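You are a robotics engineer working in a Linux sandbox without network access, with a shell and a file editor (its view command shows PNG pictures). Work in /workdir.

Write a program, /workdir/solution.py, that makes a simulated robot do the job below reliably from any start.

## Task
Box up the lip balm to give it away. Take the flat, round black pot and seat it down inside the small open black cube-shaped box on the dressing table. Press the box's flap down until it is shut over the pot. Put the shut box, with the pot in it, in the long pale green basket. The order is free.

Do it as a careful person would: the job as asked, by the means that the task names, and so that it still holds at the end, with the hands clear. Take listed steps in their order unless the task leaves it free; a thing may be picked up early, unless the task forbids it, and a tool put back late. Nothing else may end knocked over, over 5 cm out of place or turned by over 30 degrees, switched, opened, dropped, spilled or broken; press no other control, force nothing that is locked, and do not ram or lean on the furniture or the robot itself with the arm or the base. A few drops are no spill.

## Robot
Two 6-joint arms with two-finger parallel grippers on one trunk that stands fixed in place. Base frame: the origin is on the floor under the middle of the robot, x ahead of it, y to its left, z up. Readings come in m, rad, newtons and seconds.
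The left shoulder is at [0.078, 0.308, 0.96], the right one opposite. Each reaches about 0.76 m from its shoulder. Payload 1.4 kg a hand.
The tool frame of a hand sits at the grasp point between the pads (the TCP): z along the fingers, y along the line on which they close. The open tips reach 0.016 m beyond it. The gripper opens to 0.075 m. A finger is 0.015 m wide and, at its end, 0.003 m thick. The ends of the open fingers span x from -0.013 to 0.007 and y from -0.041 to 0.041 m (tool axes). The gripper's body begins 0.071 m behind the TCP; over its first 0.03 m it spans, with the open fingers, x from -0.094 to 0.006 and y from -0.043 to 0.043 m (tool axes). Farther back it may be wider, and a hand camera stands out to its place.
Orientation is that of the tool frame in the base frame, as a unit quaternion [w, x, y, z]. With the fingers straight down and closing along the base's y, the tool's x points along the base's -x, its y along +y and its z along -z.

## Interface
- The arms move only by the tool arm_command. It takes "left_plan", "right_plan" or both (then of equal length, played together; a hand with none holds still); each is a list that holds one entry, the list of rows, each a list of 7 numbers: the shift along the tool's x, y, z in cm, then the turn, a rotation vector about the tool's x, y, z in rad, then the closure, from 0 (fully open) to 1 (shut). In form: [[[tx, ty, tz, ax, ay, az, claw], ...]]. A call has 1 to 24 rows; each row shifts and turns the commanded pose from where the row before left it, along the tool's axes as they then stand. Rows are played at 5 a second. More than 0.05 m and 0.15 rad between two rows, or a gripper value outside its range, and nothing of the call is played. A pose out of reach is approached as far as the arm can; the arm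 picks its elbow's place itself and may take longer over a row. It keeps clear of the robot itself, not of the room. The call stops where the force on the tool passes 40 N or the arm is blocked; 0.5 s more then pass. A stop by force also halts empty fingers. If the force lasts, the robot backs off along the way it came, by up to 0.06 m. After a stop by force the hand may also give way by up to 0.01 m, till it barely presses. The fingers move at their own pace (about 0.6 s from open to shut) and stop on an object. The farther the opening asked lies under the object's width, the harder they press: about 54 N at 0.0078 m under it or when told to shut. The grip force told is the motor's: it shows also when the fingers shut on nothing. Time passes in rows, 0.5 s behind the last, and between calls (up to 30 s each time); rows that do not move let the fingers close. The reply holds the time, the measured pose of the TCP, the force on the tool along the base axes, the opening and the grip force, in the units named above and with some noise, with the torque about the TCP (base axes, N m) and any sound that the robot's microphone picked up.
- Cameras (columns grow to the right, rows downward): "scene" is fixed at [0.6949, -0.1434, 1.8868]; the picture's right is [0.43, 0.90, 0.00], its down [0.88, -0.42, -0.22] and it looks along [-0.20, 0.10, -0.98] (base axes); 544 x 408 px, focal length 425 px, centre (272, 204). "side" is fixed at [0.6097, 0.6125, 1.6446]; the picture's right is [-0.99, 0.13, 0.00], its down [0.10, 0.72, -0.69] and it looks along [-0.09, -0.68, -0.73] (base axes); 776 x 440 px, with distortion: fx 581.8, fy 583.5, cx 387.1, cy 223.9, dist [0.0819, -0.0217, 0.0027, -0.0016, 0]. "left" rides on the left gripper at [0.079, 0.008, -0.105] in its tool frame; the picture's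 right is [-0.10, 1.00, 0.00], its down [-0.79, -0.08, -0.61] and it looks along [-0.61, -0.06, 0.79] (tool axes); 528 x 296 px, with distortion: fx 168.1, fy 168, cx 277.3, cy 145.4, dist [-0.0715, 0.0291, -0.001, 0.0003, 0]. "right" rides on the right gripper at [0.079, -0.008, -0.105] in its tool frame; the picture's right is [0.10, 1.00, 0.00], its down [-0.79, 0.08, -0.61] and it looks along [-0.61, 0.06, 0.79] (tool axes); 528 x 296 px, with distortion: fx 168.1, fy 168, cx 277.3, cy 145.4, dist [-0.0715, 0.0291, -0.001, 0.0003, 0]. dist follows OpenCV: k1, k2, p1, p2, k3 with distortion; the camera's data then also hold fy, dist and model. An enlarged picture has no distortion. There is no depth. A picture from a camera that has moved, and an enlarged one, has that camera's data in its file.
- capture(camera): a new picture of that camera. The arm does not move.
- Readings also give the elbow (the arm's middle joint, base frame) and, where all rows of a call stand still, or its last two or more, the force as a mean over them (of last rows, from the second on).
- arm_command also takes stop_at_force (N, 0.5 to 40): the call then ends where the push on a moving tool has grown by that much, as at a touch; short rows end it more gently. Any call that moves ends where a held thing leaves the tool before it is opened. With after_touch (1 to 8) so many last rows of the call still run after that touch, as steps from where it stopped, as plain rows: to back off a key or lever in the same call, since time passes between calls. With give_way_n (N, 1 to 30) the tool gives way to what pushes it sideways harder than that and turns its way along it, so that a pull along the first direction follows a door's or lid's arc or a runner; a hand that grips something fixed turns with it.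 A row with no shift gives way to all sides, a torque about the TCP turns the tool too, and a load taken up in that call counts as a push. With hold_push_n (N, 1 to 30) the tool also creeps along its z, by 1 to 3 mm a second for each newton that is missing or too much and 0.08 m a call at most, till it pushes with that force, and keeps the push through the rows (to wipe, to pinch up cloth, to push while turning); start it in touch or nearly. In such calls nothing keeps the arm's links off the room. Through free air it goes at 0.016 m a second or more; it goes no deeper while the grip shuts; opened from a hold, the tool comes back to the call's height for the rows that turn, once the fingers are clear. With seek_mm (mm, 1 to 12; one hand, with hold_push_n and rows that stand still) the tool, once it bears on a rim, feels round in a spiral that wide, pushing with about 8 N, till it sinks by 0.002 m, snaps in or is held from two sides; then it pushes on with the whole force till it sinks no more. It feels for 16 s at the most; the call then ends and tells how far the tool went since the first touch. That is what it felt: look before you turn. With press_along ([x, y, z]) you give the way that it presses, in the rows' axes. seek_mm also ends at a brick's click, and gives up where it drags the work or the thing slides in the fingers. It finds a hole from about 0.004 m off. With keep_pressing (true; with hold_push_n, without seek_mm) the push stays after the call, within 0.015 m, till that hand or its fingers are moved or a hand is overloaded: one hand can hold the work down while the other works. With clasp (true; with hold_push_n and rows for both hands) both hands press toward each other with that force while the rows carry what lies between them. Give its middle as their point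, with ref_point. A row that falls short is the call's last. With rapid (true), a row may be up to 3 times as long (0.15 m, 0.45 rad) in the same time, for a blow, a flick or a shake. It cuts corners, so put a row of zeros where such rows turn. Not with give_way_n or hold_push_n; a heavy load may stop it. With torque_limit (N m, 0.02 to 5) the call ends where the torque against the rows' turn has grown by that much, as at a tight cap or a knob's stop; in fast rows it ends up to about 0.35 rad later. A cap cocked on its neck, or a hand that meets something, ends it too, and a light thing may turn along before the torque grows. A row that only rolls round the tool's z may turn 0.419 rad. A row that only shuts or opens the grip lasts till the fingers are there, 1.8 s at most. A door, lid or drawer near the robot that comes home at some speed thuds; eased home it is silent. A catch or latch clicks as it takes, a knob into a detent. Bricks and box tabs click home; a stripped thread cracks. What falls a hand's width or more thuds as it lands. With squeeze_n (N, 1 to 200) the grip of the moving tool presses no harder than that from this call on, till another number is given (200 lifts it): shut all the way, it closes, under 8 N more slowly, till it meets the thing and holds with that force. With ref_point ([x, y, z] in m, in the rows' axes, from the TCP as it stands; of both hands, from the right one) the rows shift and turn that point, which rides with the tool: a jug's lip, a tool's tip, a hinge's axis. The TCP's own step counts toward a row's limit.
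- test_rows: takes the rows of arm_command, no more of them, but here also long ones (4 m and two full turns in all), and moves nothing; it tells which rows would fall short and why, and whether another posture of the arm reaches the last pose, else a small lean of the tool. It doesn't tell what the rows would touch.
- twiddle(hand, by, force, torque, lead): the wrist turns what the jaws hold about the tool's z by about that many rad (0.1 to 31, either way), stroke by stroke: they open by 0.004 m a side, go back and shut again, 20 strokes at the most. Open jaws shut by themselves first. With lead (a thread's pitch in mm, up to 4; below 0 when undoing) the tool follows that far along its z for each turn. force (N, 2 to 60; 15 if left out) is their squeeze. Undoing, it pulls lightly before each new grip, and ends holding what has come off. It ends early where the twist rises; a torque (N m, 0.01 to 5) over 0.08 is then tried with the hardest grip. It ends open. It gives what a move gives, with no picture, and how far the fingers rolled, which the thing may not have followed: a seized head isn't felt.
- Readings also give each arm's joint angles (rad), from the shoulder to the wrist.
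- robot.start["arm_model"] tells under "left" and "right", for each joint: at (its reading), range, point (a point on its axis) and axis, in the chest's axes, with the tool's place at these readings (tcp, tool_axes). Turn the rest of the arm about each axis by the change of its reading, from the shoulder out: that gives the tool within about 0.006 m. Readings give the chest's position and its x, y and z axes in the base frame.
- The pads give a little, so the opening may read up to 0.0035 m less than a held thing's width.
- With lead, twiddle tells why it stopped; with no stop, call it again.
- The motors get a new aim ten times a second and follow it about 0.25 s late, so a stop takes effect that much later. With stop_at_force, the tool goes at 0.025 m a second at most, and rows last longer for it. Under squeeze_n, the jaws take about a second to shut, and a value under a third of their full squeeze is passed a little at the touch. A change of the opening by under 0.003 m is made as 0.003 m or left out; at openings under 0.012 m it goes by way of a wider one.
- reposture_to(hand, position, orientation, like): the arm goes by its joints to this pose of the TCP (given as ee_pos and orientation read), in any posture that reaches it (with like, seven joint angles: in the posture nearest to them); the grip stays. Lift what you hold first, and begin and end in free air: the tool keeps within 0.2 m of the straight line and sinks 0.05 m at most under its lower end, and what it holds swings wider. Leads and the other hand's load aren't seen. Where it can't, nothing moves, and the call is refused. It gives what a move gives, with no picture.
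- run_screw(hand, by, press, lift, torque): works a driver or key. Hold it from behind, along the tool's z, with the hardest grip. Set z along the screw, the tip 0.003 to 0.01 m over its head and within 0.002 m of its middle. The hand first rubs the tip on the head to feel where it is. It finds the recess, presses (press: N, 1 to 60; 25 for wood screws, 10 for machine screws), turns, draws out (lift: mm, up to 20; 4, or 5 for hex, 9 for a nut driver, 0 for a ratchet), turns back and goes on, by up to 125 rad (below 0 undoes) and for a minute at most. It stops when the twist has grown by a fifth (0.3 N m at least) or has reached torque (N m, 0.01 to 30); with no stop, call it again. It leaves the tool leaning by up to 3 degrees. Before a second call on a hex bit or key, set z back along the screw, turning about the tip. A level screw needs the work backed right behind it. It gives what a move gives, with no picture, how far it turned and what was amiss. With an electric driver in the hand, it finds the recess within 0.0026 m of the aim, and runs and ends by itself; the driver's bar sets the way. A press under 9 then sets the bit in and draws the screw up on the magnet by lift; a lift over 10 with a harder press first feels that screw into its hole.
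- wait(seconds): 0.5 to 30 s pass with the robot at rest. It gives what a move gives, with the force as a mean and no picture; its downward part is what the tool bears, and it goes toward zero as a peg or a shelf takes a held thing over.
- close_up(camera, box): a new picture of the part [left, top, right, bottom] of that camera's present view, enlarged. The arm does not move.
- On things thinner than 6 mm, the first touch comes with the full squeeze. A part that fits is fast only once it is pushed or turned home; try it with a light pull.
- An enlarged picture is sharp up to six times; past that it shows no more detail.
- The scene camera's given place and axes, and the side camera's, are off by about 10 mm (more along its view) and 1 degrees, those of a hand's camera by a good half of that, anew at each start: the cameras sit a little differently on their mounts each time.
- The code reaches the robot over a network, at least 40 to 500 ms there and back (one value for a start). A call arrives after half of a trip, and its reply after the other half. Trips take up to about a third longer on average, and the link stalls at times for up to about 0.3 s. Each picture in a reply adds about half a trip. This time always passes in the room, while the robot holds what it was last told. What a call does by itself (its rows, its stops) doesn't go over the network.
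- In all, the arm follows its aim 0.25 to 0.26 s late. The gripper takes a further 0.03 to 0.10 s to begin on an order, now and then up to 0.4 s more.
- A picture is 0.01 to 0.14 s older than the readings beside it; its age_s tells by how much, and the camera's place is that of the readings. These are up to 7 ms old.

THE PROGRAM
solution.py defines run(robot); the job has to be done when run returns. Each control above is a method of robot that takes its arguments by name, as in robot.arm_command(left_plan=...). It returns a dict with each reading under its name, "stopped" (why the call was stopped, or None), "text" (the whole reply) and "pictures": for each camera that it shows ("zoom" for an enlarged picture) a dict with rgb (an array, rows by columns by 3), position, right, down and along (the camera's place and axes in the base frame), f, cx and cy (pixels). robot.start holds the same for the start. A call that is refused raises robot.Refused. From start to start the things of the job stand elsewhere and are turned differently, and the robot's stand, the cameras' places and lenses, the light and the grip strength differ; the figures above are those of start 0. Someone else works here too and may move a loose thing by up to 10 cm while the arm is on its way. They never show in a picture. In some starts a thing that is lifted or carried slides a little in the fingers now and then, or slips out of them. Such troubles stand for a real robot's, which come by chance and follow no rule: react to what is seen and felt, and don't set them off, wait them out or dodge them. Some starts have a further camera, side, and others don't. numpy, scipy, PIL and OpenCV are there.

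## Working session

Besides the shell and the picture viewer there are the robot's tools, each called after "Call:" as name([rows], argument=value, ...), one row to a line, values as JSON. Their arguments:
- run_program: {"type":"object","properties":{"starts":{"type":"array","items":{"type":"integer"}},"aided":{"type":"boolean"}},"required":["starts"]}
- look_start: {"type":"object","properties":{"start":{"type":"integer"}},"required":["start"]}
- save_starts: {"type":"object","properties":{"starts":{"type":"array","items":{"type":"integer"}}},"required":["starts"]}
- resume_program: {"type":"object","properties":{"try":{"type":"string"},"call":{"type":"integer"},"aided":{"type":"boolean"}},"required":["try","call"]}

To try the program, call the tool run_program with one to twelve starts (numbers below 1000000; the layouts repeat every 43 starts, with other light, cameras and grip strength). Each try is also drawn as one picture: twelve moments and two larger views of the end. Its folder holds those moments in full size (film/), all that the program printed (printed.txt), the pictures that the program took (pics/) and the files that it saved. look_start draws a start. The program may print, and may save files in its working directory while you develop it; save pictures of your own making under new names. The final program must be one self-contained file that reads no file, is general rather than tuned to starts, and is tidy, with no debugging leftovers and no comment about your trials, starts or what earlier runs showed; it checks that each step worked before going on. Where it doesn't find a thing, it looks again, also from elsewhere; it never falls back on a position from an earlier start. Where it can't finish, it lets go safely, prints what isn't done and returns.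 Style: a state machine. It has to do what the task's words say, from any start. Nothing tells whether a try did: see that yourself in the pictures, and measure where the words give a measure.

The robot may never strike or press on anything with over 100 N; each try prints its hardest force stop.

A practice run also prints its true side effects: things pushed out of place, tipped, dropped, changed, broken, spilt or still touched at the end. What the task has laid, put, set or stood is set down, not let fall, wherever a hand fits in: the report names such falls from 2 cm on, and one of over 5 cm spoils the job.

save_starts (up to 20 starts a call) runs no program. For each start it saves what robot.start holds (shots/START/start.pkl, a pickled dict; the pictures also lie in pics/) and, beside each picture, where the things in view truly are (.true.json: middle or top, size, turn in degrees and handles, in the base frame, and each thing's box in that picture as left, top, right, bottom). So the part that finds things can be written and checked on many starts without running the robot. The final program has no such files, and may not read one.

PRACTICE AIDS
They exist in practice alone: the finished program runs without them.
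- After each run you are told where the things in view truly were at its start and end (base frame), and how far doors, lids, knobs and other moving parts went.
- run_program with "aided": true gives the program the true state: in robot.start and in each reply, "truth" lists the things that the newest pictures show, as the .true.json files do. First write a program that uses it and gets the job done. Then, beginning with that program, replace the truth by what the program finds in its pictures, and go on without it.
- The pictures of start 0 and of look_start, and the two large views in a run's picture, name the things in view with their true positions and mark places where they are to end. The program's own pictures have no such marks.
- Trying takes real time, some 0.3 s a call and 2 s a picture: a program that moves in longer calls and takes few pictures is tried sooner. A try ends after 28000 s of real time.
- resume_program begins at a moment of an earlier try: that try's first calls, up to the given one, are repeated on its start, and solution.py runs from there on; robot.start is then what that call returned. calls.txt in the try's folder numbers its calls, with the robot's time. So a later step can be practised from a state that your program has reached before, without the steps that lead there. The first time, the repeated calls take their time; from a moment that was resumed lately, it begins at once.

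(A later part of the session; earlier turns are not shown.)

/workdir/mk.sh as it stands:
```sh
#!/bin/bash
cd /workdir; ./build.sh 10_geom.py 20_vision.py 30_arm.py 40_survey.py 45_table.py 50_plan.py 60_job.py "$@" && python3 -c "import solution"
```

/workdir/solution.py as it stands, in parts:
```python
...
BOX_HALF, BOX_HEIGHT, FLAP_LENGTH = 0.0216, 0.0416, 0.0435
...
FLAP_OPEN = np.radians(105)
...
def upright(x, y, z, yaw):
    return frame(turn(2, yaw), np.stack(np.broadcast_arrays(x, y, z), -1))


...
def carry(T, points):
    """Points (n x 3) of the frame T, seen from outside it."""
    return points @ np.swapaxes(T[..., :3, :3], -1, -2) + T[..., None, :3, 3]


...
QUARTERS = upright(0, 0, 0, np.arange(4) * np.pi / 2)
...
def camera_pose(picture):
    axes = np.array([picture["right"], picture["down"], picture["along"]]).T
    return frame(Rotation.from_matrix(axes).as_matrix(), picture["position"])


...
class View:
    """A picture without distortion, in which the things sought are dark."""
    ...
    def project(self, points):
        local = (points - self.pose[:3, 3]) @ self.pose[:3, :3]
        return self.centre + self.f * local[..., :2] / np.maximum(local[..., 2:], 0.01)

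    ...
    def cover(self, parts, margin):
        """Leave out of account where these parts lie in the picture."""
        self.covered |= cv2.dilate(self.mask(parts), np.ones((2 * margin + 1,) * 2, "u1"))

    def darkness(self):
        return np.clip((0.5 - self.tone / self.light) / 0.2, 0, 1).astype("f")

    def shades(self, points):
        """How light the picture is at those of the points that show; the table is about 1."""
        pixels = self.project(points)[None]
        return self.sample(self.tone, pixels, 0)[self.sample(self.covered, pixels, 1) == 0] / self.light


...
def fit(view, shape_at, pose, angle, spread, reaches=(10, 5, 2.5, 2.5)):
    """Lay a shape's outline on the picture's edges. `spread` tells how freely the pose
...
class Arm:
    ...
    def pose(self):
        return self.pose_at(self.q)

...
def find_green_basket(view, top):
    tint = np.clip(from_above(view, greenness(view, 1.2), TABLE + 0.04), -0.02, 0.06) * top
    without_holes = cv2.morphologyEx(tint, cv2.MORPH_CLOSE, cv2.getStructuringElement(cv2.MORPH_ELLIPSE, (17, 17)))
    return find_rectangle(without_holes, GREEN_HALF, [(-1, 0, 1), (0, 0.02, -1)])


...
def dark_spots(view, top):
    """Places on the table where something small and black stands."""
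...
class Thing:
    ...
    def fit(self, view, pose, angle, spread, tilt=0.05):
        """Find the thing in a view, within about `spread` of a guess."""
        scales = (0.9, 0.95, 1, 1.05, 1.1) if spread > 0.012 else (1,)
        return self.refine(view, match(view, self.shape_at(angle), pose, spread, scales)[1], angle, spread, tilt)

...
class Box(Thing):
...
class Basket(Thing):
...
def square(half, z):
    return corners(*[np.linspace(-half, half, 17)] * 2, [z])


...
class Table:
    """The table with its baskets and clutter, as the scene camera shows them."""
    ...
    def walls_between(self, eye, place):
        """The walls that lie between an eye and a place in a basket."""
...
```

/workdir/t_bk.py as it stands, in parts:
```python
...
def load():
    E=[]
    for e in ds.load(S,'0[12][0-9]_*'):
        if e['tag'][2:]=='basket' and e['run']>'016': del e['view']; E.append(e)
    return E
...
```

View /tmp/a.png

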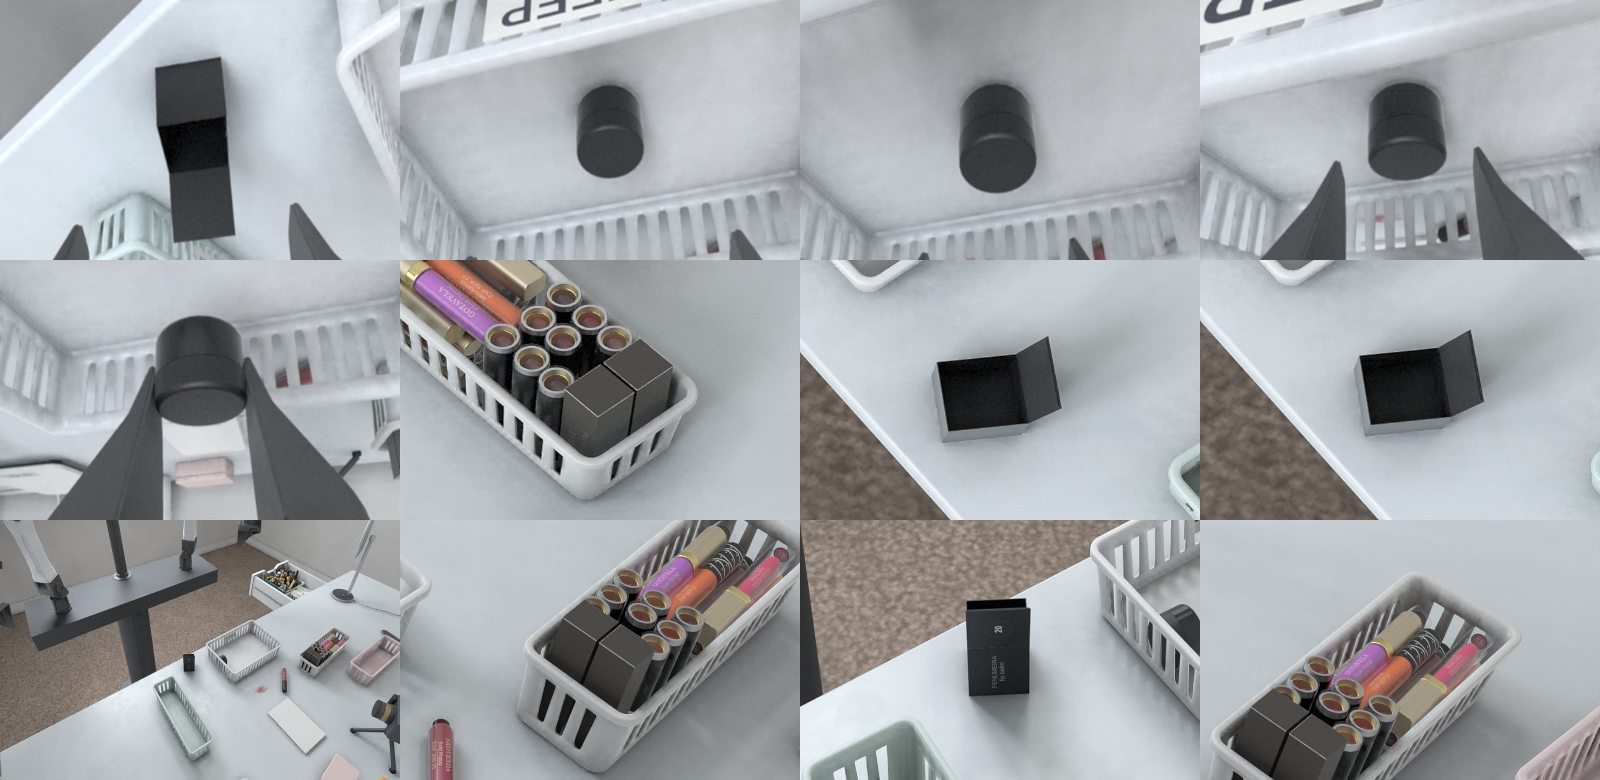

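View /workdir/runs/025_start1045/film.png

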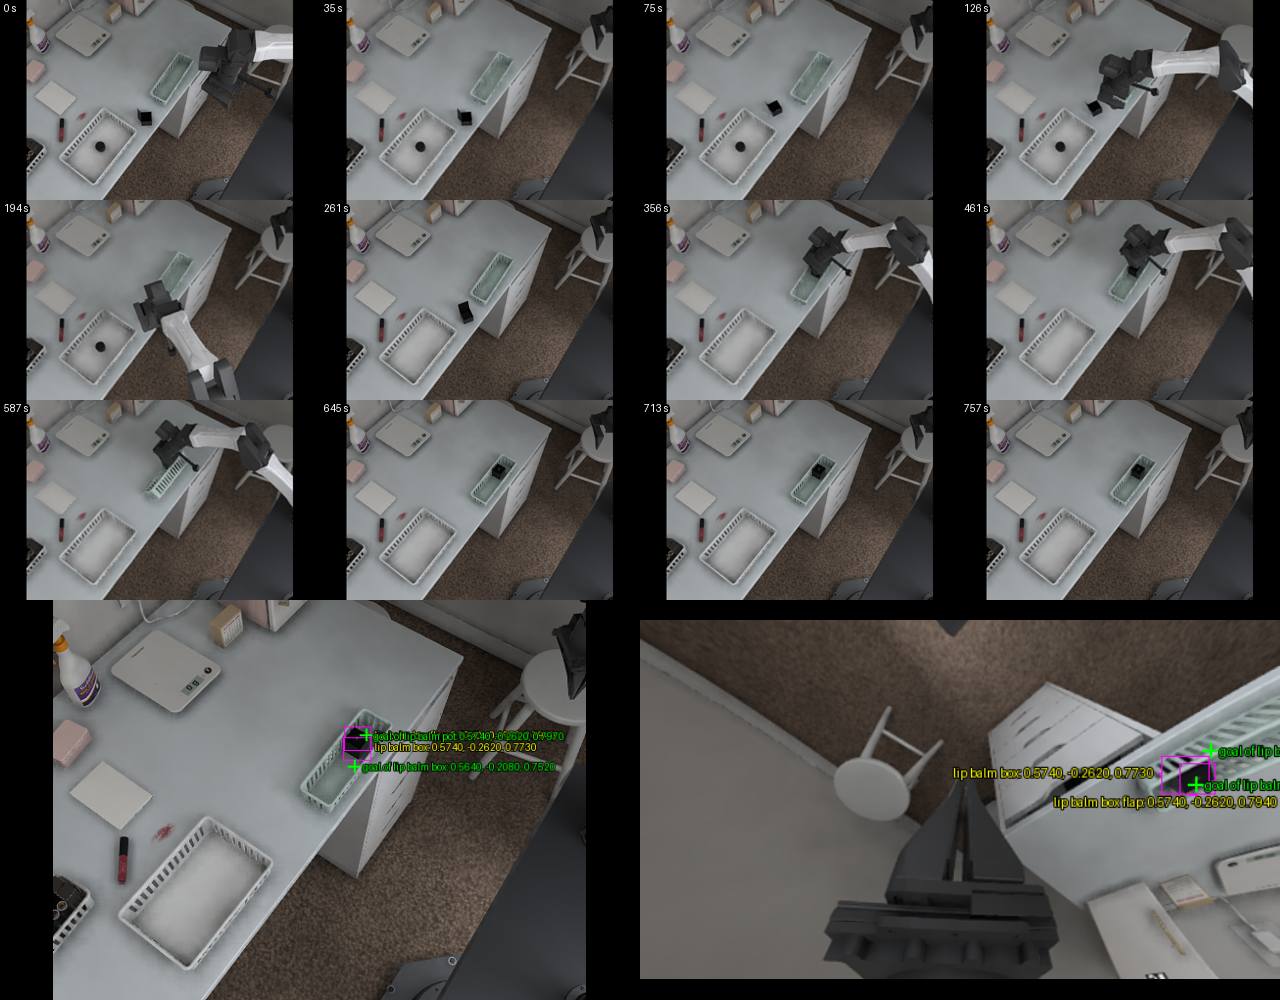

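```bash
cd /workdir; ./mk.sh x_log.py; grep -l "left the tool" runs/*/out.txt | wc -l; ls runs/*/out.txt | wc -l; for f in $(grep -l "left the tool" runs/*/out.txt); do echo $f; grep -n -A14 "left the tool" $f | grep -E "!!|^[0-9]+-  pot " | cut -c1-260 | sed -e 's/.*!! /   /' -e 's/.*| /      /' | cut -c1-150 | head -6; done | head -120
```

```text
15
110
runs/014_start0/out.txt
   Trouble in take: the left arm was stopped: stopped in row 5 (left hand): the held thing left the tool; the commanded pose is now the measured one
      pot=([0.623, 0.152, 0.764], -93.0, 0) box=([0.571, -0.053, 0.77], -105.0, 0) flap=105.0
runs/017_start11/out.txt
   Slipped in take: the left arm was stopped: stopped in row 6 (left hand): the held thing left the tool; the commanded pose is now the measured one
      pot=([0.639, 0.219, 0.764], -75.0, 0) box=([0.541, 0.032, 0.77], 22.0, 0) flap=105.0
      pot=([0.639, 0.219, 0.764], -75.0, 0) box=([0.541, 0.032, 0.77], 22.0, 0) flap=105.0
   Slipped in seat_pot: the left arm was stopped: stopped in row 9 (left hand): the held thing left the tool; the commanded pose is now the measured o
      pot=([0.613, 0.134, 0.764], -104.0, 0) box=([0.541, 0.032, 0.77], 22.0, 0) flap=105.0
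      pot=([0.613, 0.134, 0.764], -104.0, 0) box=([0.541, 0.032, 0.77], 22.0, 0) flap=105.0
runs/017_start9/out.txt
   Slipped in deliver: the right arm was stopped: stopped in row 9 (right hand): the held thing left the tool; the commanded pose is now the measured 
      pot=([0.595, -0.115, 0.763], -112.0, 0) box=([0.595, -0.114, 0.77], -121.0, 0) flap=-0.0
      pot=([0.595, -0.115, 0.763], -112.0, 0) box=([0.595, -0.114, 0.77], -121.0, 0) flap=-0.0
runs/018_start18/out.txt
   Slipped in seat_pot: the left arm was stopped: stopped in row 6 (left hand): the held thing left the tool; the commanded pose is now the measured o
      pot=([0.731, 0.178, 0.768], -15.0, 180) box=([0.597, -0.021, 0.77], -120.0, 0) flap=105.0
   Trouble in choose: no hand can get at the pot
runs/020_start33/out.txt
   Slipped in seat_pot: the left arm was stopped: stopped in row 9 (left hand): the held thing left the tool; the commanded pose is now the measured o
      pot=([0.635, 0.109, 0.768], 1.0, 180) box=([0.568, -0.015, 0.77], -150.0, 0) flap=105.2
runs/020_start35/out.txt
   Slipped in take: the right arm was stopped: stopped in row 5 (right hand): the held thing left the tool; the commanded pose is now the measured one
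      pot=([0.57, 0.076, 0.763], -112.0, 0) box=([0.571, 0.076, 0.77], -122.0, 0) flap=-0.0
runs/020_start37/out.txt
   Slipped in deliver: the right arm was stopped: stopped in row 8 (right hand): the held thing left the tool; the commanded pose is now the measured 
      pot=([0.584, -0.187, 0.763], -121.0, 0) box=([0.583, -0.185, 0.77], -146.0, 0) flap=-0.0
   Slipped in deliver: the right arm was stopped: stopped in row 19 (right hand): the held thing left the tool; the commanded pose is now the measured
      pot=([0.662, -0.257, 0.77], -121.0, 90) box=([0.659, -0.254, 0.771], 89.0, 90) flap=0.0
      pot=([0.662, -0.257, 0.77], -121.0, 90) box=([0.659, -0.254, 0.771], 89.0, 90) flap=0.0
runs/021_start38/out.txt
   Slipped in take: the right arm was stopped: stopped in row 5 (right hand): the held thing left the tool; the commanded pose is now the measured one
      pot=([0.565, -0.035, 0.763], -103.0, 0) box=([0.565, -0.036, 0.77], -137.0, 0) flap=-0.0
   Slipped in take: the right arm was stopped: stopped in row 5 (right hand): the held thing left the tool; the commanded pose is now the measured one
      pot=([0.568, -0.036, 0.763], -102.0, 0) box=([0.569, -0.037, 0.77], -136.0, 0) flap=-0.0
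runs/021_start40/out.txt
   Slipped in take: the left arm was stopped: stopped in row 6 (left hand): the held thing left the tool; the commanded pose is now the measured one
      pot=([0.628, 0.149, 0.764], -89.0, 0) box=([0.629, -0.071, 0.774], 104.0, 82) flap=105.7
runs/021_start41/out.txt
   Slipped in seat_pot: the left arm was stopped: stopped in row 14 (left hand): the held thing left the tool; the commanded pose is now the measured 
      pot=([0.569, -0.005, 0.77], -73.0, 90) box=([0.569, -0.004, 0.77], -159.0, 0) flap=105.8
   Slipped in deliver: the right arm was stopped: stopped in row 9 (right hand): the held thing left the tool; the commanded pose is now the measured 
      pot=([0.629, -0.094, 0.77], 116.0, 90) box=([0.631, -0.091, 0.77], -155.0, 0) flap=-0.0
      pot=([0.629, -0.094, 0.77], 116.0, 90) box=([0.631, -0.091, 0.77], -155.0, 0) flap=-0.0
runs/022_start105/out.txt
   Slipped in take: the left arm was stopped: stopped in row 7 (left hand): the held thing left the tool; the commanded pose is now the measured one
      pot=([0.584, 0.184, 0.764], -92.0, 0) box=([0.523, -0.02, 0.77], -119.0, 0) flap=104.9
runs/022_start40/out.txt
   Slipped in deliver: the right arm was stopped: stopped in row 5 (right hand): the held thing left the tool; the commanded pose is now the measured 
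      pot=([0.573, -0.134, 0.763], -130.0, 0) box=([0.571, -0.134, 0.77], -163.0, 0) flap=-0.0
runs/023_start149/out.txt
   Slipped in take: the right arm was stopped: stopped in row 5 (right hand): the held thing left the tool; the commanded pose is now the measured one
      pot=([0.512, 0.019, 0.763], -111.0, 0) box=([0.513, 0.019, 0.77], -120.0, 0) flap=-0.0
   Slipped in take: the right arm was stopped: stopped in row 5 (right hand): the held thing left the tool; the commanded pose is now the measured one
      pot=([0.504, 0.02, 0.763], -110.0, 0) box=([0.505, 0.019, 0.77], -119.0, 0) flap=-0.0
   Slipped in deliver: the right arm was stopped: stopped in row 5 (right hand): the held thing left the tool; the commanded pose is now the measured 
      pot=([0.506, 0.02, 0.763], -113.0, 0) box=([0.506, 0.02, 0.77], -118.0, 0) flap=-0.0
runs/023_start182/out.txt
   Slipped in take: the right arm was stopped: stopped in row 5 (right hand): the held thing left the tool; the commanded pose is now the measured one
      pot=([0.524, -0.032, 0.763], -135.0, 0) box=([0.525, -0.031, 0.77], -169.0, 0) flap=-0.0
runs/023_start38/out.txt
   Slipped in seat_pot: the left arm was stopped: stopped in row 7 (left hand): the held thing left the tool; the commanded pose is now the measured o
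      pot=([0.605, 0.068, 0.764], -119.0, 0) box=([0.559, -0.038, 0.77], -135.0, 0) flap=105.1
```

```bash
cd /workdir; cat runs/025_start1045/printed.txt; ls runs/025_start1045/film; python3 - <<'E'
import cv2,numpy as np,glob,json
fs=sorted(glob.glob('runs/025_start1045/pics/*_zoom.png'))
print(len(fs),[f[-12:-9] for f in fs])
def mont(fs,out):
    ims=[]
    for f in fs:
        i=cv2.imread(f); i=cv2.resize((255*(i/255)**.7).astype('u1'),(264,170)); cv2.putText(i,f[-12:-9],(4,14),0,.5,(0,255,255),1); ims.append(i)
    while len(ims)%7: ims.append(ims[0]*0)
    cv2.imwrite(out,np.vstack([np.hstack(ims[k:k+7]) for k in range(0,len(ims),7)]))
mont(fs[36:85],'/tmp/a.png')
E
```

```text
Done: the pot is in the shut box, and the box is in the green basket.
00_0s.png
01_35s.png
02_75s.png
03_126s.png
04_194s.png
05_261s.png
06_356s.png
07_461s.png
08_587s.png
09_645s.png
10_713s.png
11_757s.png
116 ['005', '006', '007', '008', '011', '012', '017', '018', '022', '023', '024', '025', '029', '032', '037', '038', '039', '040', '041', '046', '054', '059', '060', '061', '062', '066', '070', '079', '090', '091', '092', '093', '094', '097', '099', '102', '111', '113', '115', '117', '124', '129', '132', '139', '140', '141', '142', '146', '149', '155', '159', '160', '161', '164', '167', '170', '172', '181', '183', '184', '192', '193', '194', '197', '201', '210', '212', '222', '224', '233', '236', '237', '238', '242', '246', '254', '256', '265', '267', '276', '281', '282', '283', '287', '294', '298', '299', '300', '303', '306', '317', '321', '322', '323', '324', '328', '334', '338', '339', '340', '343', '346', '349', '350', '351', '355', '360', '365', '366', '367', '370', '373', '381', '385', '386', '387']
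```

View /tmp/a.png

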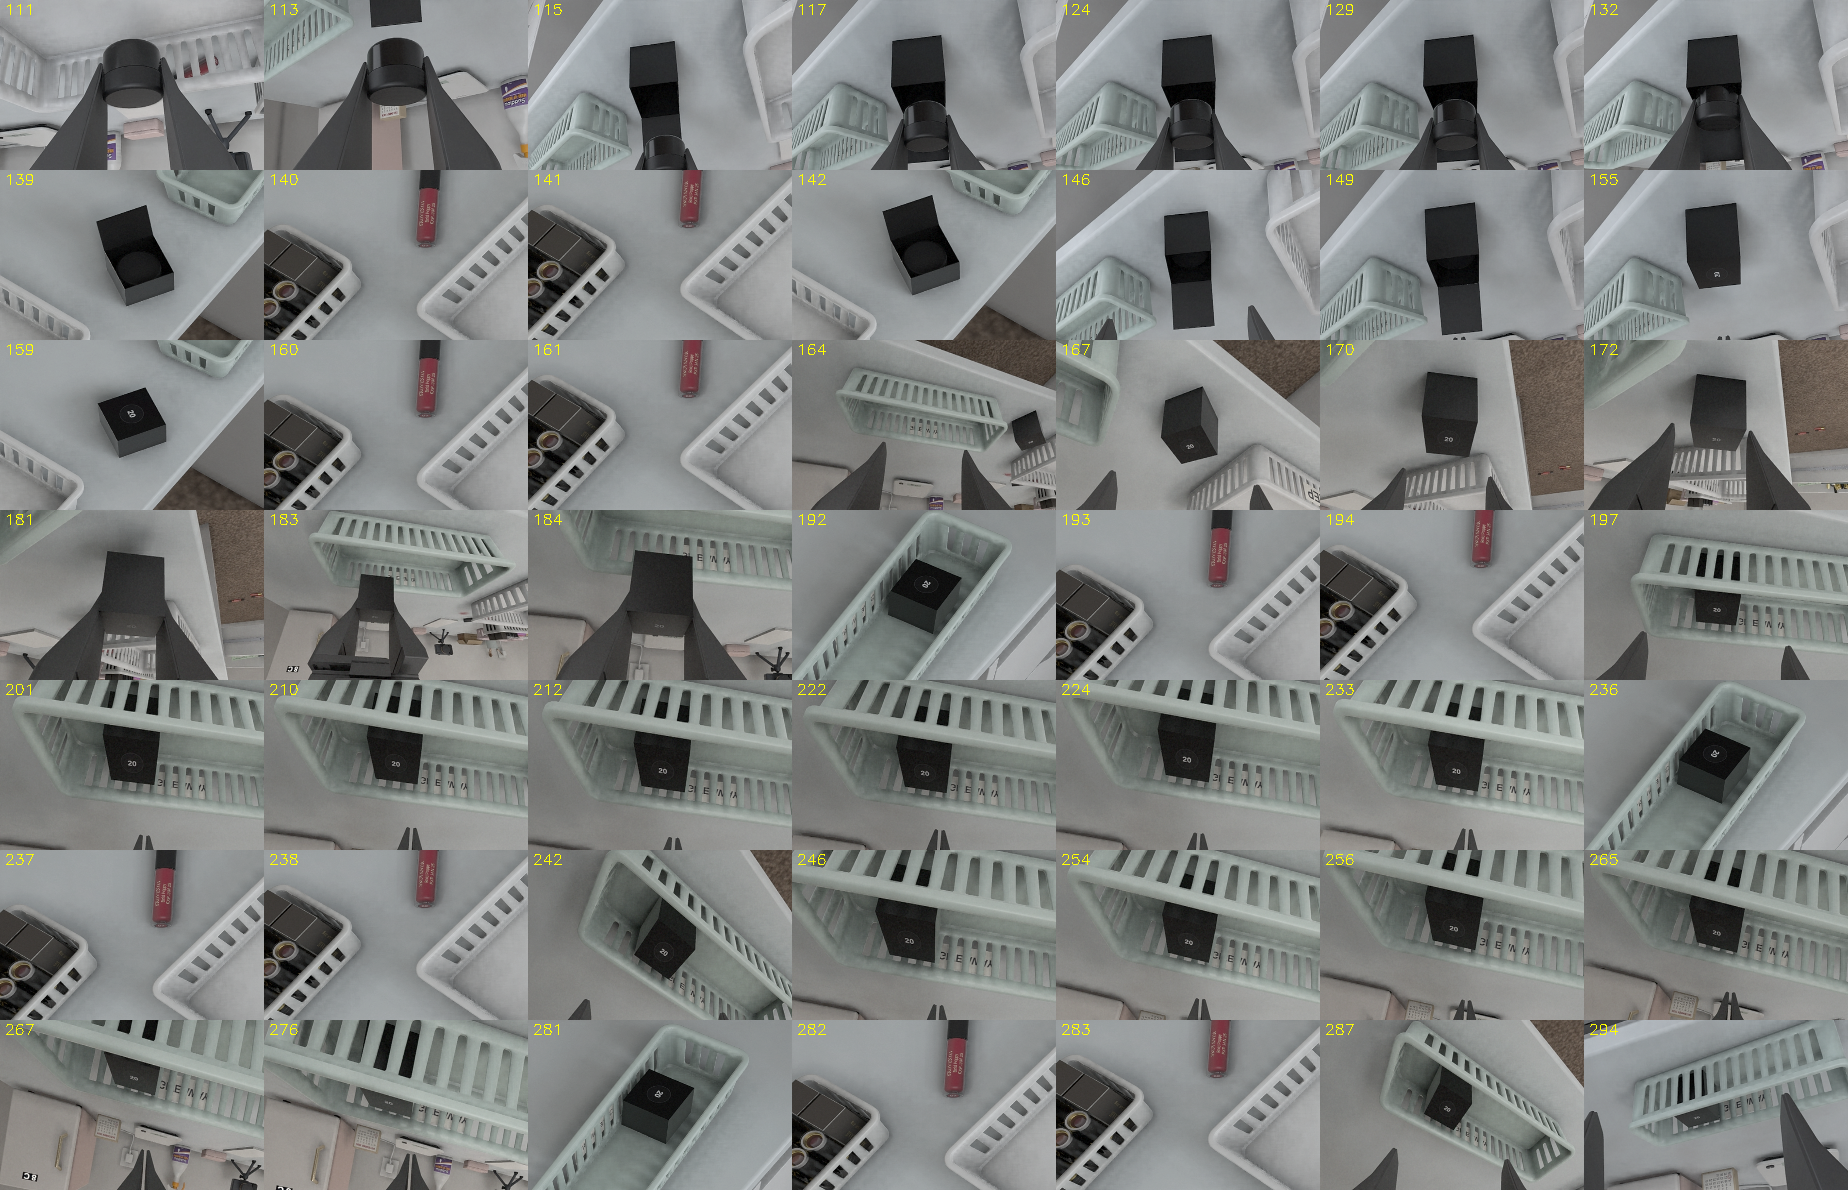

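```bash
cd /workdir; ./mk.sh; cat > t_1045.py <<'E'
import json,glob,sys,numpy as np,cv2
from PIL import Image
import solution as S
from solution import *
np.set_printoptions(precision=2,suppress=True,linewidth=200)
def pic(f):
    d=json.load(open(f[:-4]+'.json')); d['rgb']=np.array(Image.open(f).convert('RGB')); return d
R='runs/025_start1045/pics/'
sc=sorted(glob.glob(R+'*_scene.png')); print([s[-13:-10] for s in sc])
for z in (159,192,236,281,322,338,349,365,385):
    s=[f for f in sc if int(f[-13:-10])<z][-1]
    p=pic(s); v=View(p,camera_pose(p)); t=Table(v); score,pose=find_green_basket(v,t.inward>0); t.basket=Basket(pose)
    spots=list(dark_spots(v,t.inward>0)); spot=spots[0]
    view=View(pic(R+f'{z}_zoom.png'),v.pose)
    view.cover(t.walls_between(view.pose[:3,3],spot),2)
    turned = upright(*spot, np.radians(np.arange(0, 360, 15)))
    box=Box(None); box.angle=0; ajar=FLAP_OPEN
    body = max((box.fit(view, pose, angle, 0.012, 0.015) for angle, poses in ((ajar, turned), (0, turned[:6])) for pose in poses), key=lambda found: found.share)
    poses = body.pose @ QUARTERS
    fits = [box.fit(view, pose, angle, 0.002, 0.015) for pose, angle in zip([*poses, poses[0]], [ajar] * 4 + [0])]
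    top, middle = (view.shades(carry(body.pose, square(half, BOX_HEIGHT))) for half in (0.018, 0.006))
    print(z,spot,'share',np.array([f.share for f in fits]),'flap',np.array([f.flap for f in fits]),'hits',[f.hits for f in fits],'top',np.percentile(top,[10,50,75]),'mid',len(middle),np.percentile(middle,[97,100]),view.light)
E
python3 t_1045.py
```

```text
['000', '004', '021', '036', '058', '089', '138', '158', '191', '235', '280', '297', '320', '337', '348', '364', '384']
159 [0.57 0.01 0.75] share [0.   0.   0.   0.   1.28] flap [ 0.  0.  0.  0. -0.] hits [0, 0, 0, 0, 161] top [0.04 0.05 0.06] mid 289 [1.03 1.08] 132.14519
192 [ 0.59 -0.25  0.75] share [0.   1.25 0.   0.   1.06] flap [0.   0.04 0.   0.   0.01] hits [0, 142, 0, 0, 109] top [0.03 0.04 0.05] mid 289 [1.02 1.09] 118.44273
236 [ 0.6  -0.25  0.75] share [1.19 0.   0.   0.   1.19] flap [ 0.01  0.    0.    0.   -0.  ] hits [156, 0, 0, 0, 154] top [0.03 0.04 0.05] mid 289 [0.99 1.08] 117.9964
281 [ 0.62 -0.25  0.75] share [1.18 0.   0.   0.   1.18] flap [-0.  0.  0.  0.  0.] hits [155, 0, 0, 0, 152] top [0.03 0.04 0.05] mid 289 [1.01 1.09] 117.279785Traceback (most recent call last):
  File "/workdir/t_1045.py", line 19, in <module>
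    poses = body.pose @ QUARTERS
            ~~~~~~~~~~^~~~~~~~~~
ValueError: matmul: Input operand 0 does not have enough dimensions (has 0, gufunc core with signature (n?,k),(k,m?)->(n?,m?) requires 1)
```

```bash
cd /workdir; grep -nE "#[0-9]+ (l pot|held|scene)|Slipped|  pot " runs/020_start33/out.txt | cut -c1-170 | head -50; grep -nE "#[0-9]+ (l pot|held|scene)|Slipped|  pot " runs/018_start18/out.txt | cut -c1-170 | sed -n 1,45p | tail -22
```

```text
3:    #0 scene 1.18 0.76 0.72 0.71 0.91 0.84 0.15 hits 208 fl 105 sd [0.6 0.4 2.2]
4:    #1 scene 0.11 0.11 0.11 0.11 0.16 0.12 0.93 hits 93 fl 0 sd [0.4 0.4 2.9]
5:  pot [601.  213.5 752. ] box (array([662.9,  19.6, 750. ]), -99, 105, array([92.5, 32.8, 36.2, 32.1])) packed False shut False | pot=([0.63, 0.2, 0.764], -90.0, 0) box
16:    #6 scene 1.16 0.77 0.73 0.71 0.90 0.85 0.15 hits 205 fl 105 sd [0.7 0.4 2.3]
17:    #7 scene 0.11 0.11 0.11 0.11 0.16 0.13 0.94 hits 94 fl 0 sd [0.4 0.4 3. ]
18:    #8 scene 1.16 0.77 0.73 0.72 0.94 0.85 0.14 hits 204 fl 106 sd [0.7 0.4 2.2]
19:  pot [601.  213.5 752. ] box (array([662.9,  19.5, 750. ]), -99, 105, array([91.6, 33.3, 36.4, 33. ])) packed False shut False | pot=([0.63, 0.2, 0.764], -90.0, 0) bo
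31:    #12 held 1.12 1.12 0.78 0.62 0.96 1.09 0.96 0.57 hits 199 fl 105 sd [0.2 0.3 0.2]
38:    #13 scene 0.85 0.79 0.83 0.91 0.98 0.98 0.10 hits 220 fl -6 sd [0.6 0.7 2.3]
39:    #14 scene 0.15 0.15 0.15 0.15 0.16 0.13 0.95 hits 95 fl 0 sd [0.4 0.4 3. ]
40:    #15 scene 0.90 0.87 0.76 0.84 0.96 0.96 0.22 hits 213 fl -6 sd [0.7 0.8 2.4]
41:  pot [601.  213.5 752. ] box (array([541.1,  -1.7, 750. ]), -60, 106, array([82.1, 50.2, 37.9,  9.7])) packed False shut False | pot=([0.63, 0.2, 0.764], -90.0, 0) bo
46:    #17 l pot 0.93 hits 142 fl 0 sd [0.6 0.2 0.4]
49:    #18 l pot 0.97 hits 168 fl 0 sd [0.4 0.1 0.2]
53:    #19 held 0.98 0.98 0.22 0.22 hits 133 fl 0 sd [0.4 0.1 0.2]
58:  !! Slipped in seat_pot: the left arm was stopped: stopped in row 9 (left hand): the held thing left the tool; the commanded pose is now the measured one
63:    #20 scene 1.20 0.86 0.79 0.84 0.98 0.98 0.11 hits 206 fl 106 sd [0.4 0.3 2.1]
64:    #21 scene 0.10 0.09 0.09 0.10 0.11 0.08 0.86 hits 83 fl 0 sd [0.4 0.5 3.6]
65:    #22 scene 0.90 0.90 0.82 0.86 1.05 1.01 0.19 hits 244 fl 5 sd [0.4 0.5 1.8]
66:  pot [606.5 123.1 752. ] box (array([541.1,  -1.7, 750. ]), -60, 105, array([96.4, 50.3, 37.9, 10.4])) packed False shut False | pot=([0.635, 0.109, 0.768], 1.0, 180)
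71:    #24 l pot 0.75 hits 116 fl 0 sd [0.8 0.4 0.6]
74:    #25 l pot 0.69 hits 116 fl 0 sd [0.2 0.5 0.3]
76:    #26 l pot 0.49 hits 76 fl 0 sd [0.4 0.6 0.3]
79:    #27 held 0.76 0.76 0.26 0.27 hits 98 fl 0 sd [0.1 0.6 0.2]
83:    #28 held 0.85 0.12 0.85 0.28 hits 112 fl 0 sd [0.1 0.6 0.2]
102:    #33 scene 0.93 0.87 0.79 0.84 0.98 0.94 0.09 hits 228 fl 5 sd [0.4 0.5 2. ]
103:    #34 scene 1.12 0.84 0.90 0.80 0.97 0.94 0.16 hits 190 fl 106 sd [0.4 0.4 2.4]
104:  pot None box (array([541.2,  -2.2, 750. ]), -60, 104, array([92.8, 48.1, 43.9, 10. ])) packed True shut False | pot=([0.569, -0.016, 0.767], 5.0, 180) box=([0.568, 
115:    #38 scene 0.95 0.89 0.92 0.92 1.04 1.04 0.12 hits 234 fl -6 sd [0.6 0.7 2.1]
116:  pot None box (array([542.1,  -2.7, 750. ]), 30, 0, False) packed True shut True | pot=([0.569, -0.016, 0.767], 4.0, 180) box=([0.568, -0.015, 0.77], -150.0, 0) flap
131:    #43 scene 0.97 0.91 0.93 0.93 1.04 1.04 0.13 hits 234 fl -6 sd [0.6 0.7 2.1]
132:  pot None box (array([542.1,  -2.7, 750. ]), 30, 0, False) packed True shut True | pot=([0.569, -0.016, 0.767], 4.0, 180) box=([0.568, -0.015, 0.77], -150.0, 0) flap
137:    #45 scene 0.96 0.91 0.93 0.92 1.02 1.04 0.13 hits 233 fl -6 sd [0.6 0.7 2.1]
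138:  pot None box (array([542.1,  -2.7, 750. ]), 30, 0, False) packed True shut True | pot=([0.569, -0.016, 0.767], 4.0, 180) box=([0.568, -0.015, 0.77], -150.0, 0) flap
152:    #50 held 0.66 0.51 0.45 0.37 0.85 0.76 0.86 0.44 hits 116 fl 0 sd [0.4 0.4 0.2]
156:    #52 held 0.92 0.42 0.77 0.39 0.89 0.80 0.61 0.37 hits 124 fl 0 sd [0.4 0.4 0.1]
161:    #53 scene 0.98 0.90 0.52 0.98 0.90 0.94 0.21 hits 130 fl 105 sd [0.9 0.7 2.2]
162:  pot None box (array([ 655.8, -232.7,  752. ]), 59, 0, False) packed True shut True | pot=([0.681, -0.248, 0.77], 33.0, 180) box=([0.68, -0.248, 0.773], -122.0, 0) f
76:    #25 scene 0.12 0.30 0.34 0.21 0.27 0.08 hits 53 fl 105 sd [0.8 3.6 5.7]
77:    #26 scene 1.21 1.07 1.20 1.10 1.03 0.15 hits 245 fl 105 sd [0.6 0.3 1.9]
78:    #27 scene 0.13 0.11 0.13 0.09 0.16 1.02 hits 127 fl 0 sd [1.3 0.4 2.7]
79:    #28 scene 1.21 1.07 1.20 1.10 1.03 0.15 hits 245 fl 105 sd [0.6 0.3 1.9]
80:  pot [745.  161.2 752. ] box (array([610.1, -38.1, 750. ]), -30, 105, array([121. , 106.6, 119.7, 110. ])) packed False shut False | pot=([0.731, 0.178, 0.768], -15.0
88:    #29 scene 0.14 0.29 0.34 0.24 0.20 0.05 hits 53 fl 105 sd [1.4 5.8 9. ]
89:    #30 scene 1.20 1.05 1.18 1.09 1.00 0.16 hits 244 fl 105 sd [0.6 0.3 1.9]
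90:    #31 scene 0.12 0.14 0.13 0.08 0.17 1.04 hits 130 fl 0 sd [1.3 0.4 2.8]
91:    #32 scene 1.20 1.09 1.22 1.12 1.03 0.16 hits 189 fl 105 sd [0.6 0.4 1.8]
92:  pot [745.  161.2 752. ] box (array([610.2, -37.9, 750. ]), 150, 105, array([122.3, 112.4, 120.5, 108.9])) packed False shut False | pot=([0.731, 0.178, 0.768], -15.0
100:    #33 scene 0.14 0.30 0.31 0.23 0.20 0.05 hits 50 fl 105 sd [1.1 4.6 7.2]
101:    #34 scene 1.20 1.08 1.22 1.12 0.98 0.16 hits 188 fl 105 sd [0.6 0.4 1.8]
102:    #35 scene 0.13 0.13 0.11 0.09 0.18 1.01 hits 126 fl 0 sd [1.3 0.4 2.7]
103:    #36 scene 1.21 1.08 1.22 1.12 0.95 0.15 hits 188 fl 105 sd [0.6 0.4 1.7]
104:  pot [745.  161.2 752. ] box (array([610.1, -38. , 750. ]), 150, 105, array([121.7, 111.8, 120.5, 108.3])) packed False shut False | pot=([0.731, 0.178, 0.768], -15.
112:    #37 scene 0.13 0.30 0.30 0.22 0.22 0.08 hits 50 fl 105 sd [4.7 1.1 7.3]
113:    #38 scene 1.21 1.06 1.19 1.09 1.04 0.16 hits 245 fl 105 sd [0.6 0.3 1.9]
114:    #39 scene 0.12 0.11 0.14 0.08 0.16 1.03 hits 128 fl 0 sd [1.3 0.4 2.7]
115:    #40 scene 1.20 1.05 1.18 1.09 0.93 0.15 hits 242 fl 105 sd [0.6 0.3 1.9]
116:  pot [745.  161.2 752. ] box (array([610.1, -38.1, 750. ]), -30, 105, array([121. , 106. , 119.1, 109.4])) packed False shut False | pot=([0.731, 0.178, 0.768], -15.
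124:    #41 scene 0.13 0.33 0.34 0.23 0.28 0.07 hits 54 fl 105 sd [1.1 4.5 7. ]
125:    #42 scene 1.20 1.07 1.20 1.11 0.94 0.14 hits 244 fl 105 sd [0.6 0.3 1.9]
```

```bash
cd /workdir; python3 - <<'E'
import pickle,cv2,numpy as np
def get(run,ns):
    L=[l for l in pickle.load(open(f'runs/{run}/log.pkl','rb')) if 'jpg' in l]
    return [cv2.imdecode(l['jpg'],1)[...,::-1] for n in ns for l in L if l['n']==n]
ims=get('020_start33',[14,17,18,19,21,24,25,27])+get('018_start18',[27])
ims+=[cv2.imread(f'runs/025_start1009/pics/{n}_zoom.png') for n in ('096','103','104')]
ims=[cv2.resize((255*(i/255)**.5).astype('u1'),(480,290),interpolation=cv2.INTER_AREA) for i in ims]
cv2.imwrite('/tmp/a.png',np.vstack([np.hstack(ims[k:k+4]) for k in range(0,12,4)]))
E
```

```text
(no output)
```

View /tmp/a.png

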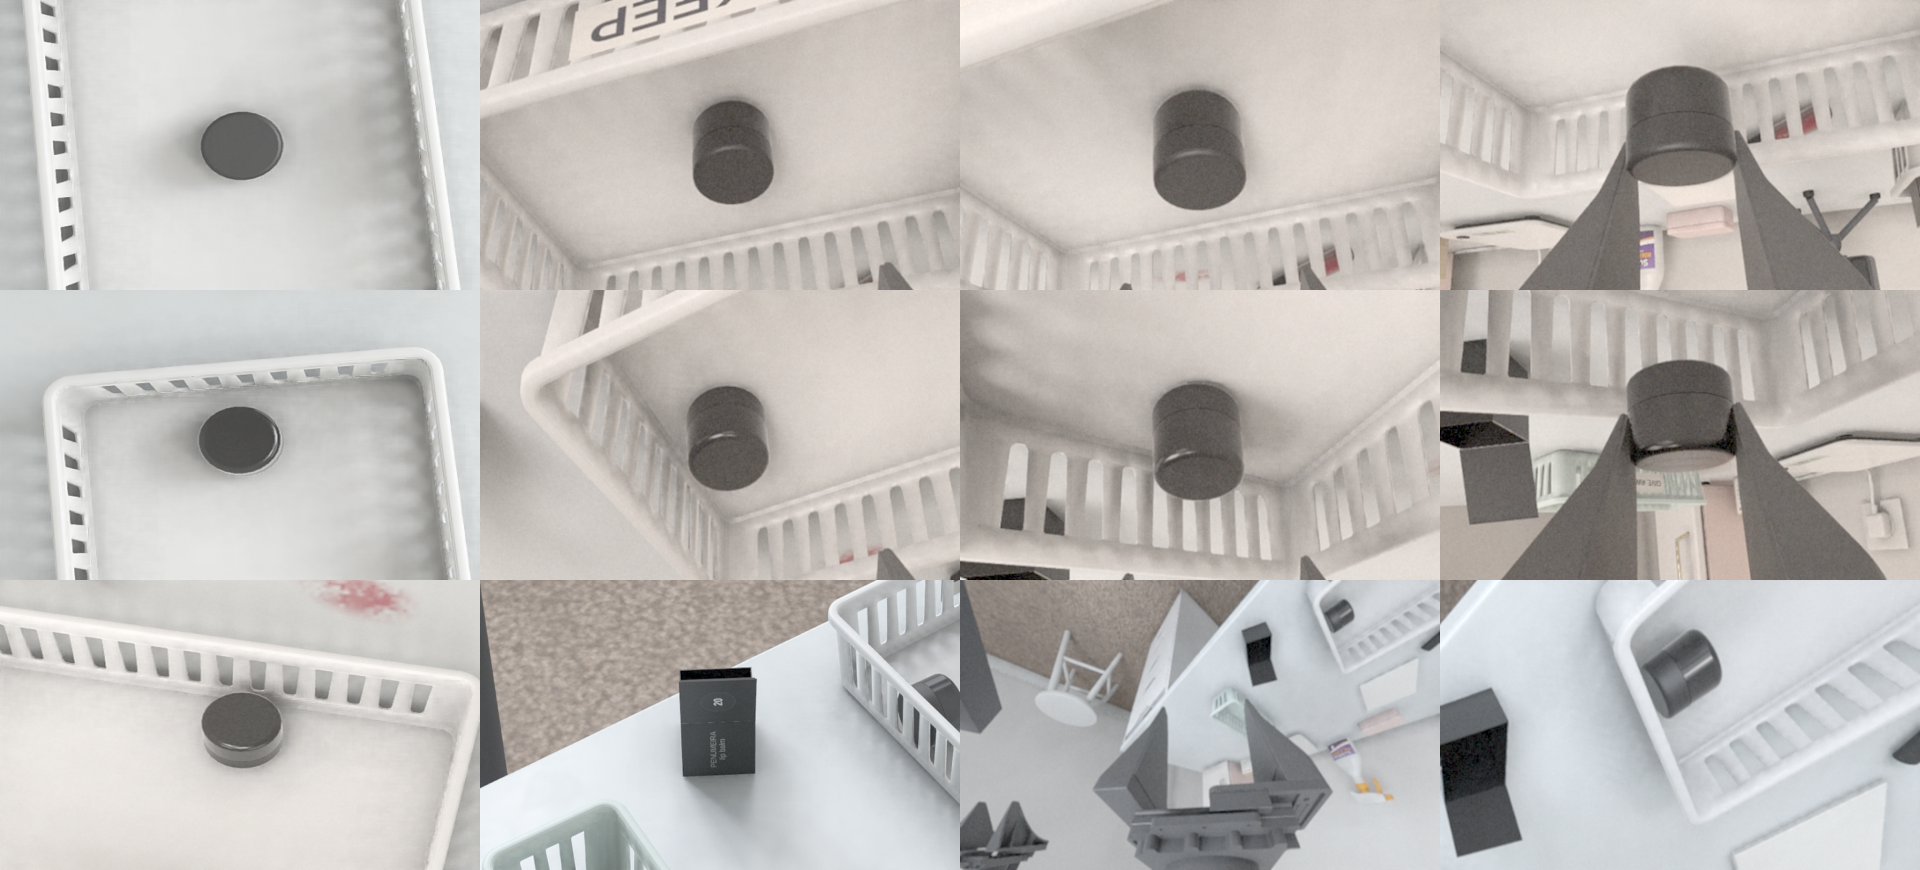

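```bash
cd /workdir; cat t_mc.py; cat ed.py; ls; ls shots | wc -l; python3 - <<'E'
import json,numpy as np,cv2
from PIL import Image
from solution import *
def pic(f):
    d=json.load(open(f[:-4]+'.json')); d['rgb']=np.array(Image.open(f).convert('RGB')); return d
p=pic('runs/025_start1009/pics/090_scene.png'); v=View(p,camera_pose(p)); t=Table(v)
print(list(dark_spots(v,t.inward>0)), t.others)
px=v.project(np.array([0.571,0.144,0.771])).astype(int); print(px)
c=v.rgb[px[1]-40:px[1]+40,px[0]-50:px[0]+50]; d=(v.darkness()*255).astype('u1')[px[1]-40:px[1]+40,px[0]-50:px[0]+50]
cv2.imwrite('/tmp/a.png',cv2.resize(np.hstack([c[...,::-1],np.dstack([d]*3)]),None,fx=5,fy=5,interpolation=cv2.INTER_NEAREST))
E
```

```text
import sys,mock,solution as S,numpy as np
from multiprocessing import Pool
def one(s):
    j=mock.job(s); rng=np.random.default_rng(s); B=j.box.pose; off=j.arms[0].error[6:]; out=[]
    while len(out)<int(sys.argv[1]):
        a=rng.uniform(0,6.283); d=rng.uniform(.04,.1); P=S.upright(*(B[:2,3]+d*np.array([np.cos(a),np.sin(a)])),.75,S.yaw_of(B)+rng.uniform(-.6,.6))
        true=P[:3,3]-off+[0,0,.02]; r=min(np.linalg.norm(true-[.078,k*.308,.96]) for k in(1,-1))
        if j.table.free_around(P[None,:3,3])[0]<.04 or r>.765: continue
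        g=[p for arm in j.arms for p in j.planner.take_box(arm,P,S.FLAP_OPEN,j.pot.blocks())]
        c=S.cheapest(g).cost; w=j.planner.work_left(j.arms,j.takings(),P,S.FLAP_OPEN) if c==np.inf else 0
        out.append((s,*true[:2],np.degrees(S.wrap(S.yaw_of(P))),r,c,w))
    return out
if __name__=='__main__':
    R=np.vstack(Pool(2).map(one,range(43))); bad=R[(R[:,5]==np.inf)&(R[:,6]==np.inf)]
    np.set_printoptions(precision=3,suppress=True); print(len(R),len(bad),(R[:,5]>8).sum()); print(bad[:,:5]); np.save('/tmp/bad.npy',bad)
def sub(f,a,b,n=1):
    s=open('/workdir/src/'+f).read(); assert s.count(a)>=1,(f,a); open('/workdir/src/'+f,'w').write(s.replace(a,b) if n==0 else s.replace(a,b,n))
def between(f,a,b,new):
    s=open('/workdir/src/'+f).read(); i=s.index(a); j=s.index(b,i+1); open('/workdir/src/'+f,'w').write(s[:i]+new+s[j:])
build.sh
cal0.py
cal1.py
ds.py
dump.py
ed.py
fit0.py
fits.pkl
kin.py
lay.py
lib0.py
lib1.py
m.py
mk.sh
mock.py
mont.py
pick.py
pics
rect.py
runs
shots
solution.py
solution_025.py
src
src_015
src_017
src_018
src_020
src_022
src_025
start0
t_1045.py
t_160.py
t_bad.py
t_bask.py
t_bk.py
t_bk2.py
t_dbg.py
t_dbg2.py
t_fit.py
t_flap4.py
t_hand.py
t_hand2.py
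t_held.py
t_held2.py
t_held3.py
t_held4.py
t_held5.py
t_held6.py
t_hinge.py
t_id.py
t_id2.py
t_id3.py
t_id4.py
t_lid.py
t_lid2.py
t_mc.py
t_plan.py
t_pot.py
t_pot2.py
t_show.py
t_slid.py
t_survey.py
t_w.py
tr.sh
v
43
[array([0.776, 0.416, 0.75 ]), array([0.50826804, 0.01810315, 0.75      ])] [(array([[ 6.123234e-17, -1.000000e+00,  0.000000e+00,  5.720000e-01],
       [ 1.000000e+00,  6.123234e-17,  0.000000e+00,  2.360000e-01],
       [ 0.000000e+00,  0.000000e+00,  1.000000e+00,  7.500000e-01],
       [ 0.000000e+00,  0.000000e+00,  0.000000e+00,  1.000000e+00]]), array([0.128, 0.088]))]
[310 192]
```

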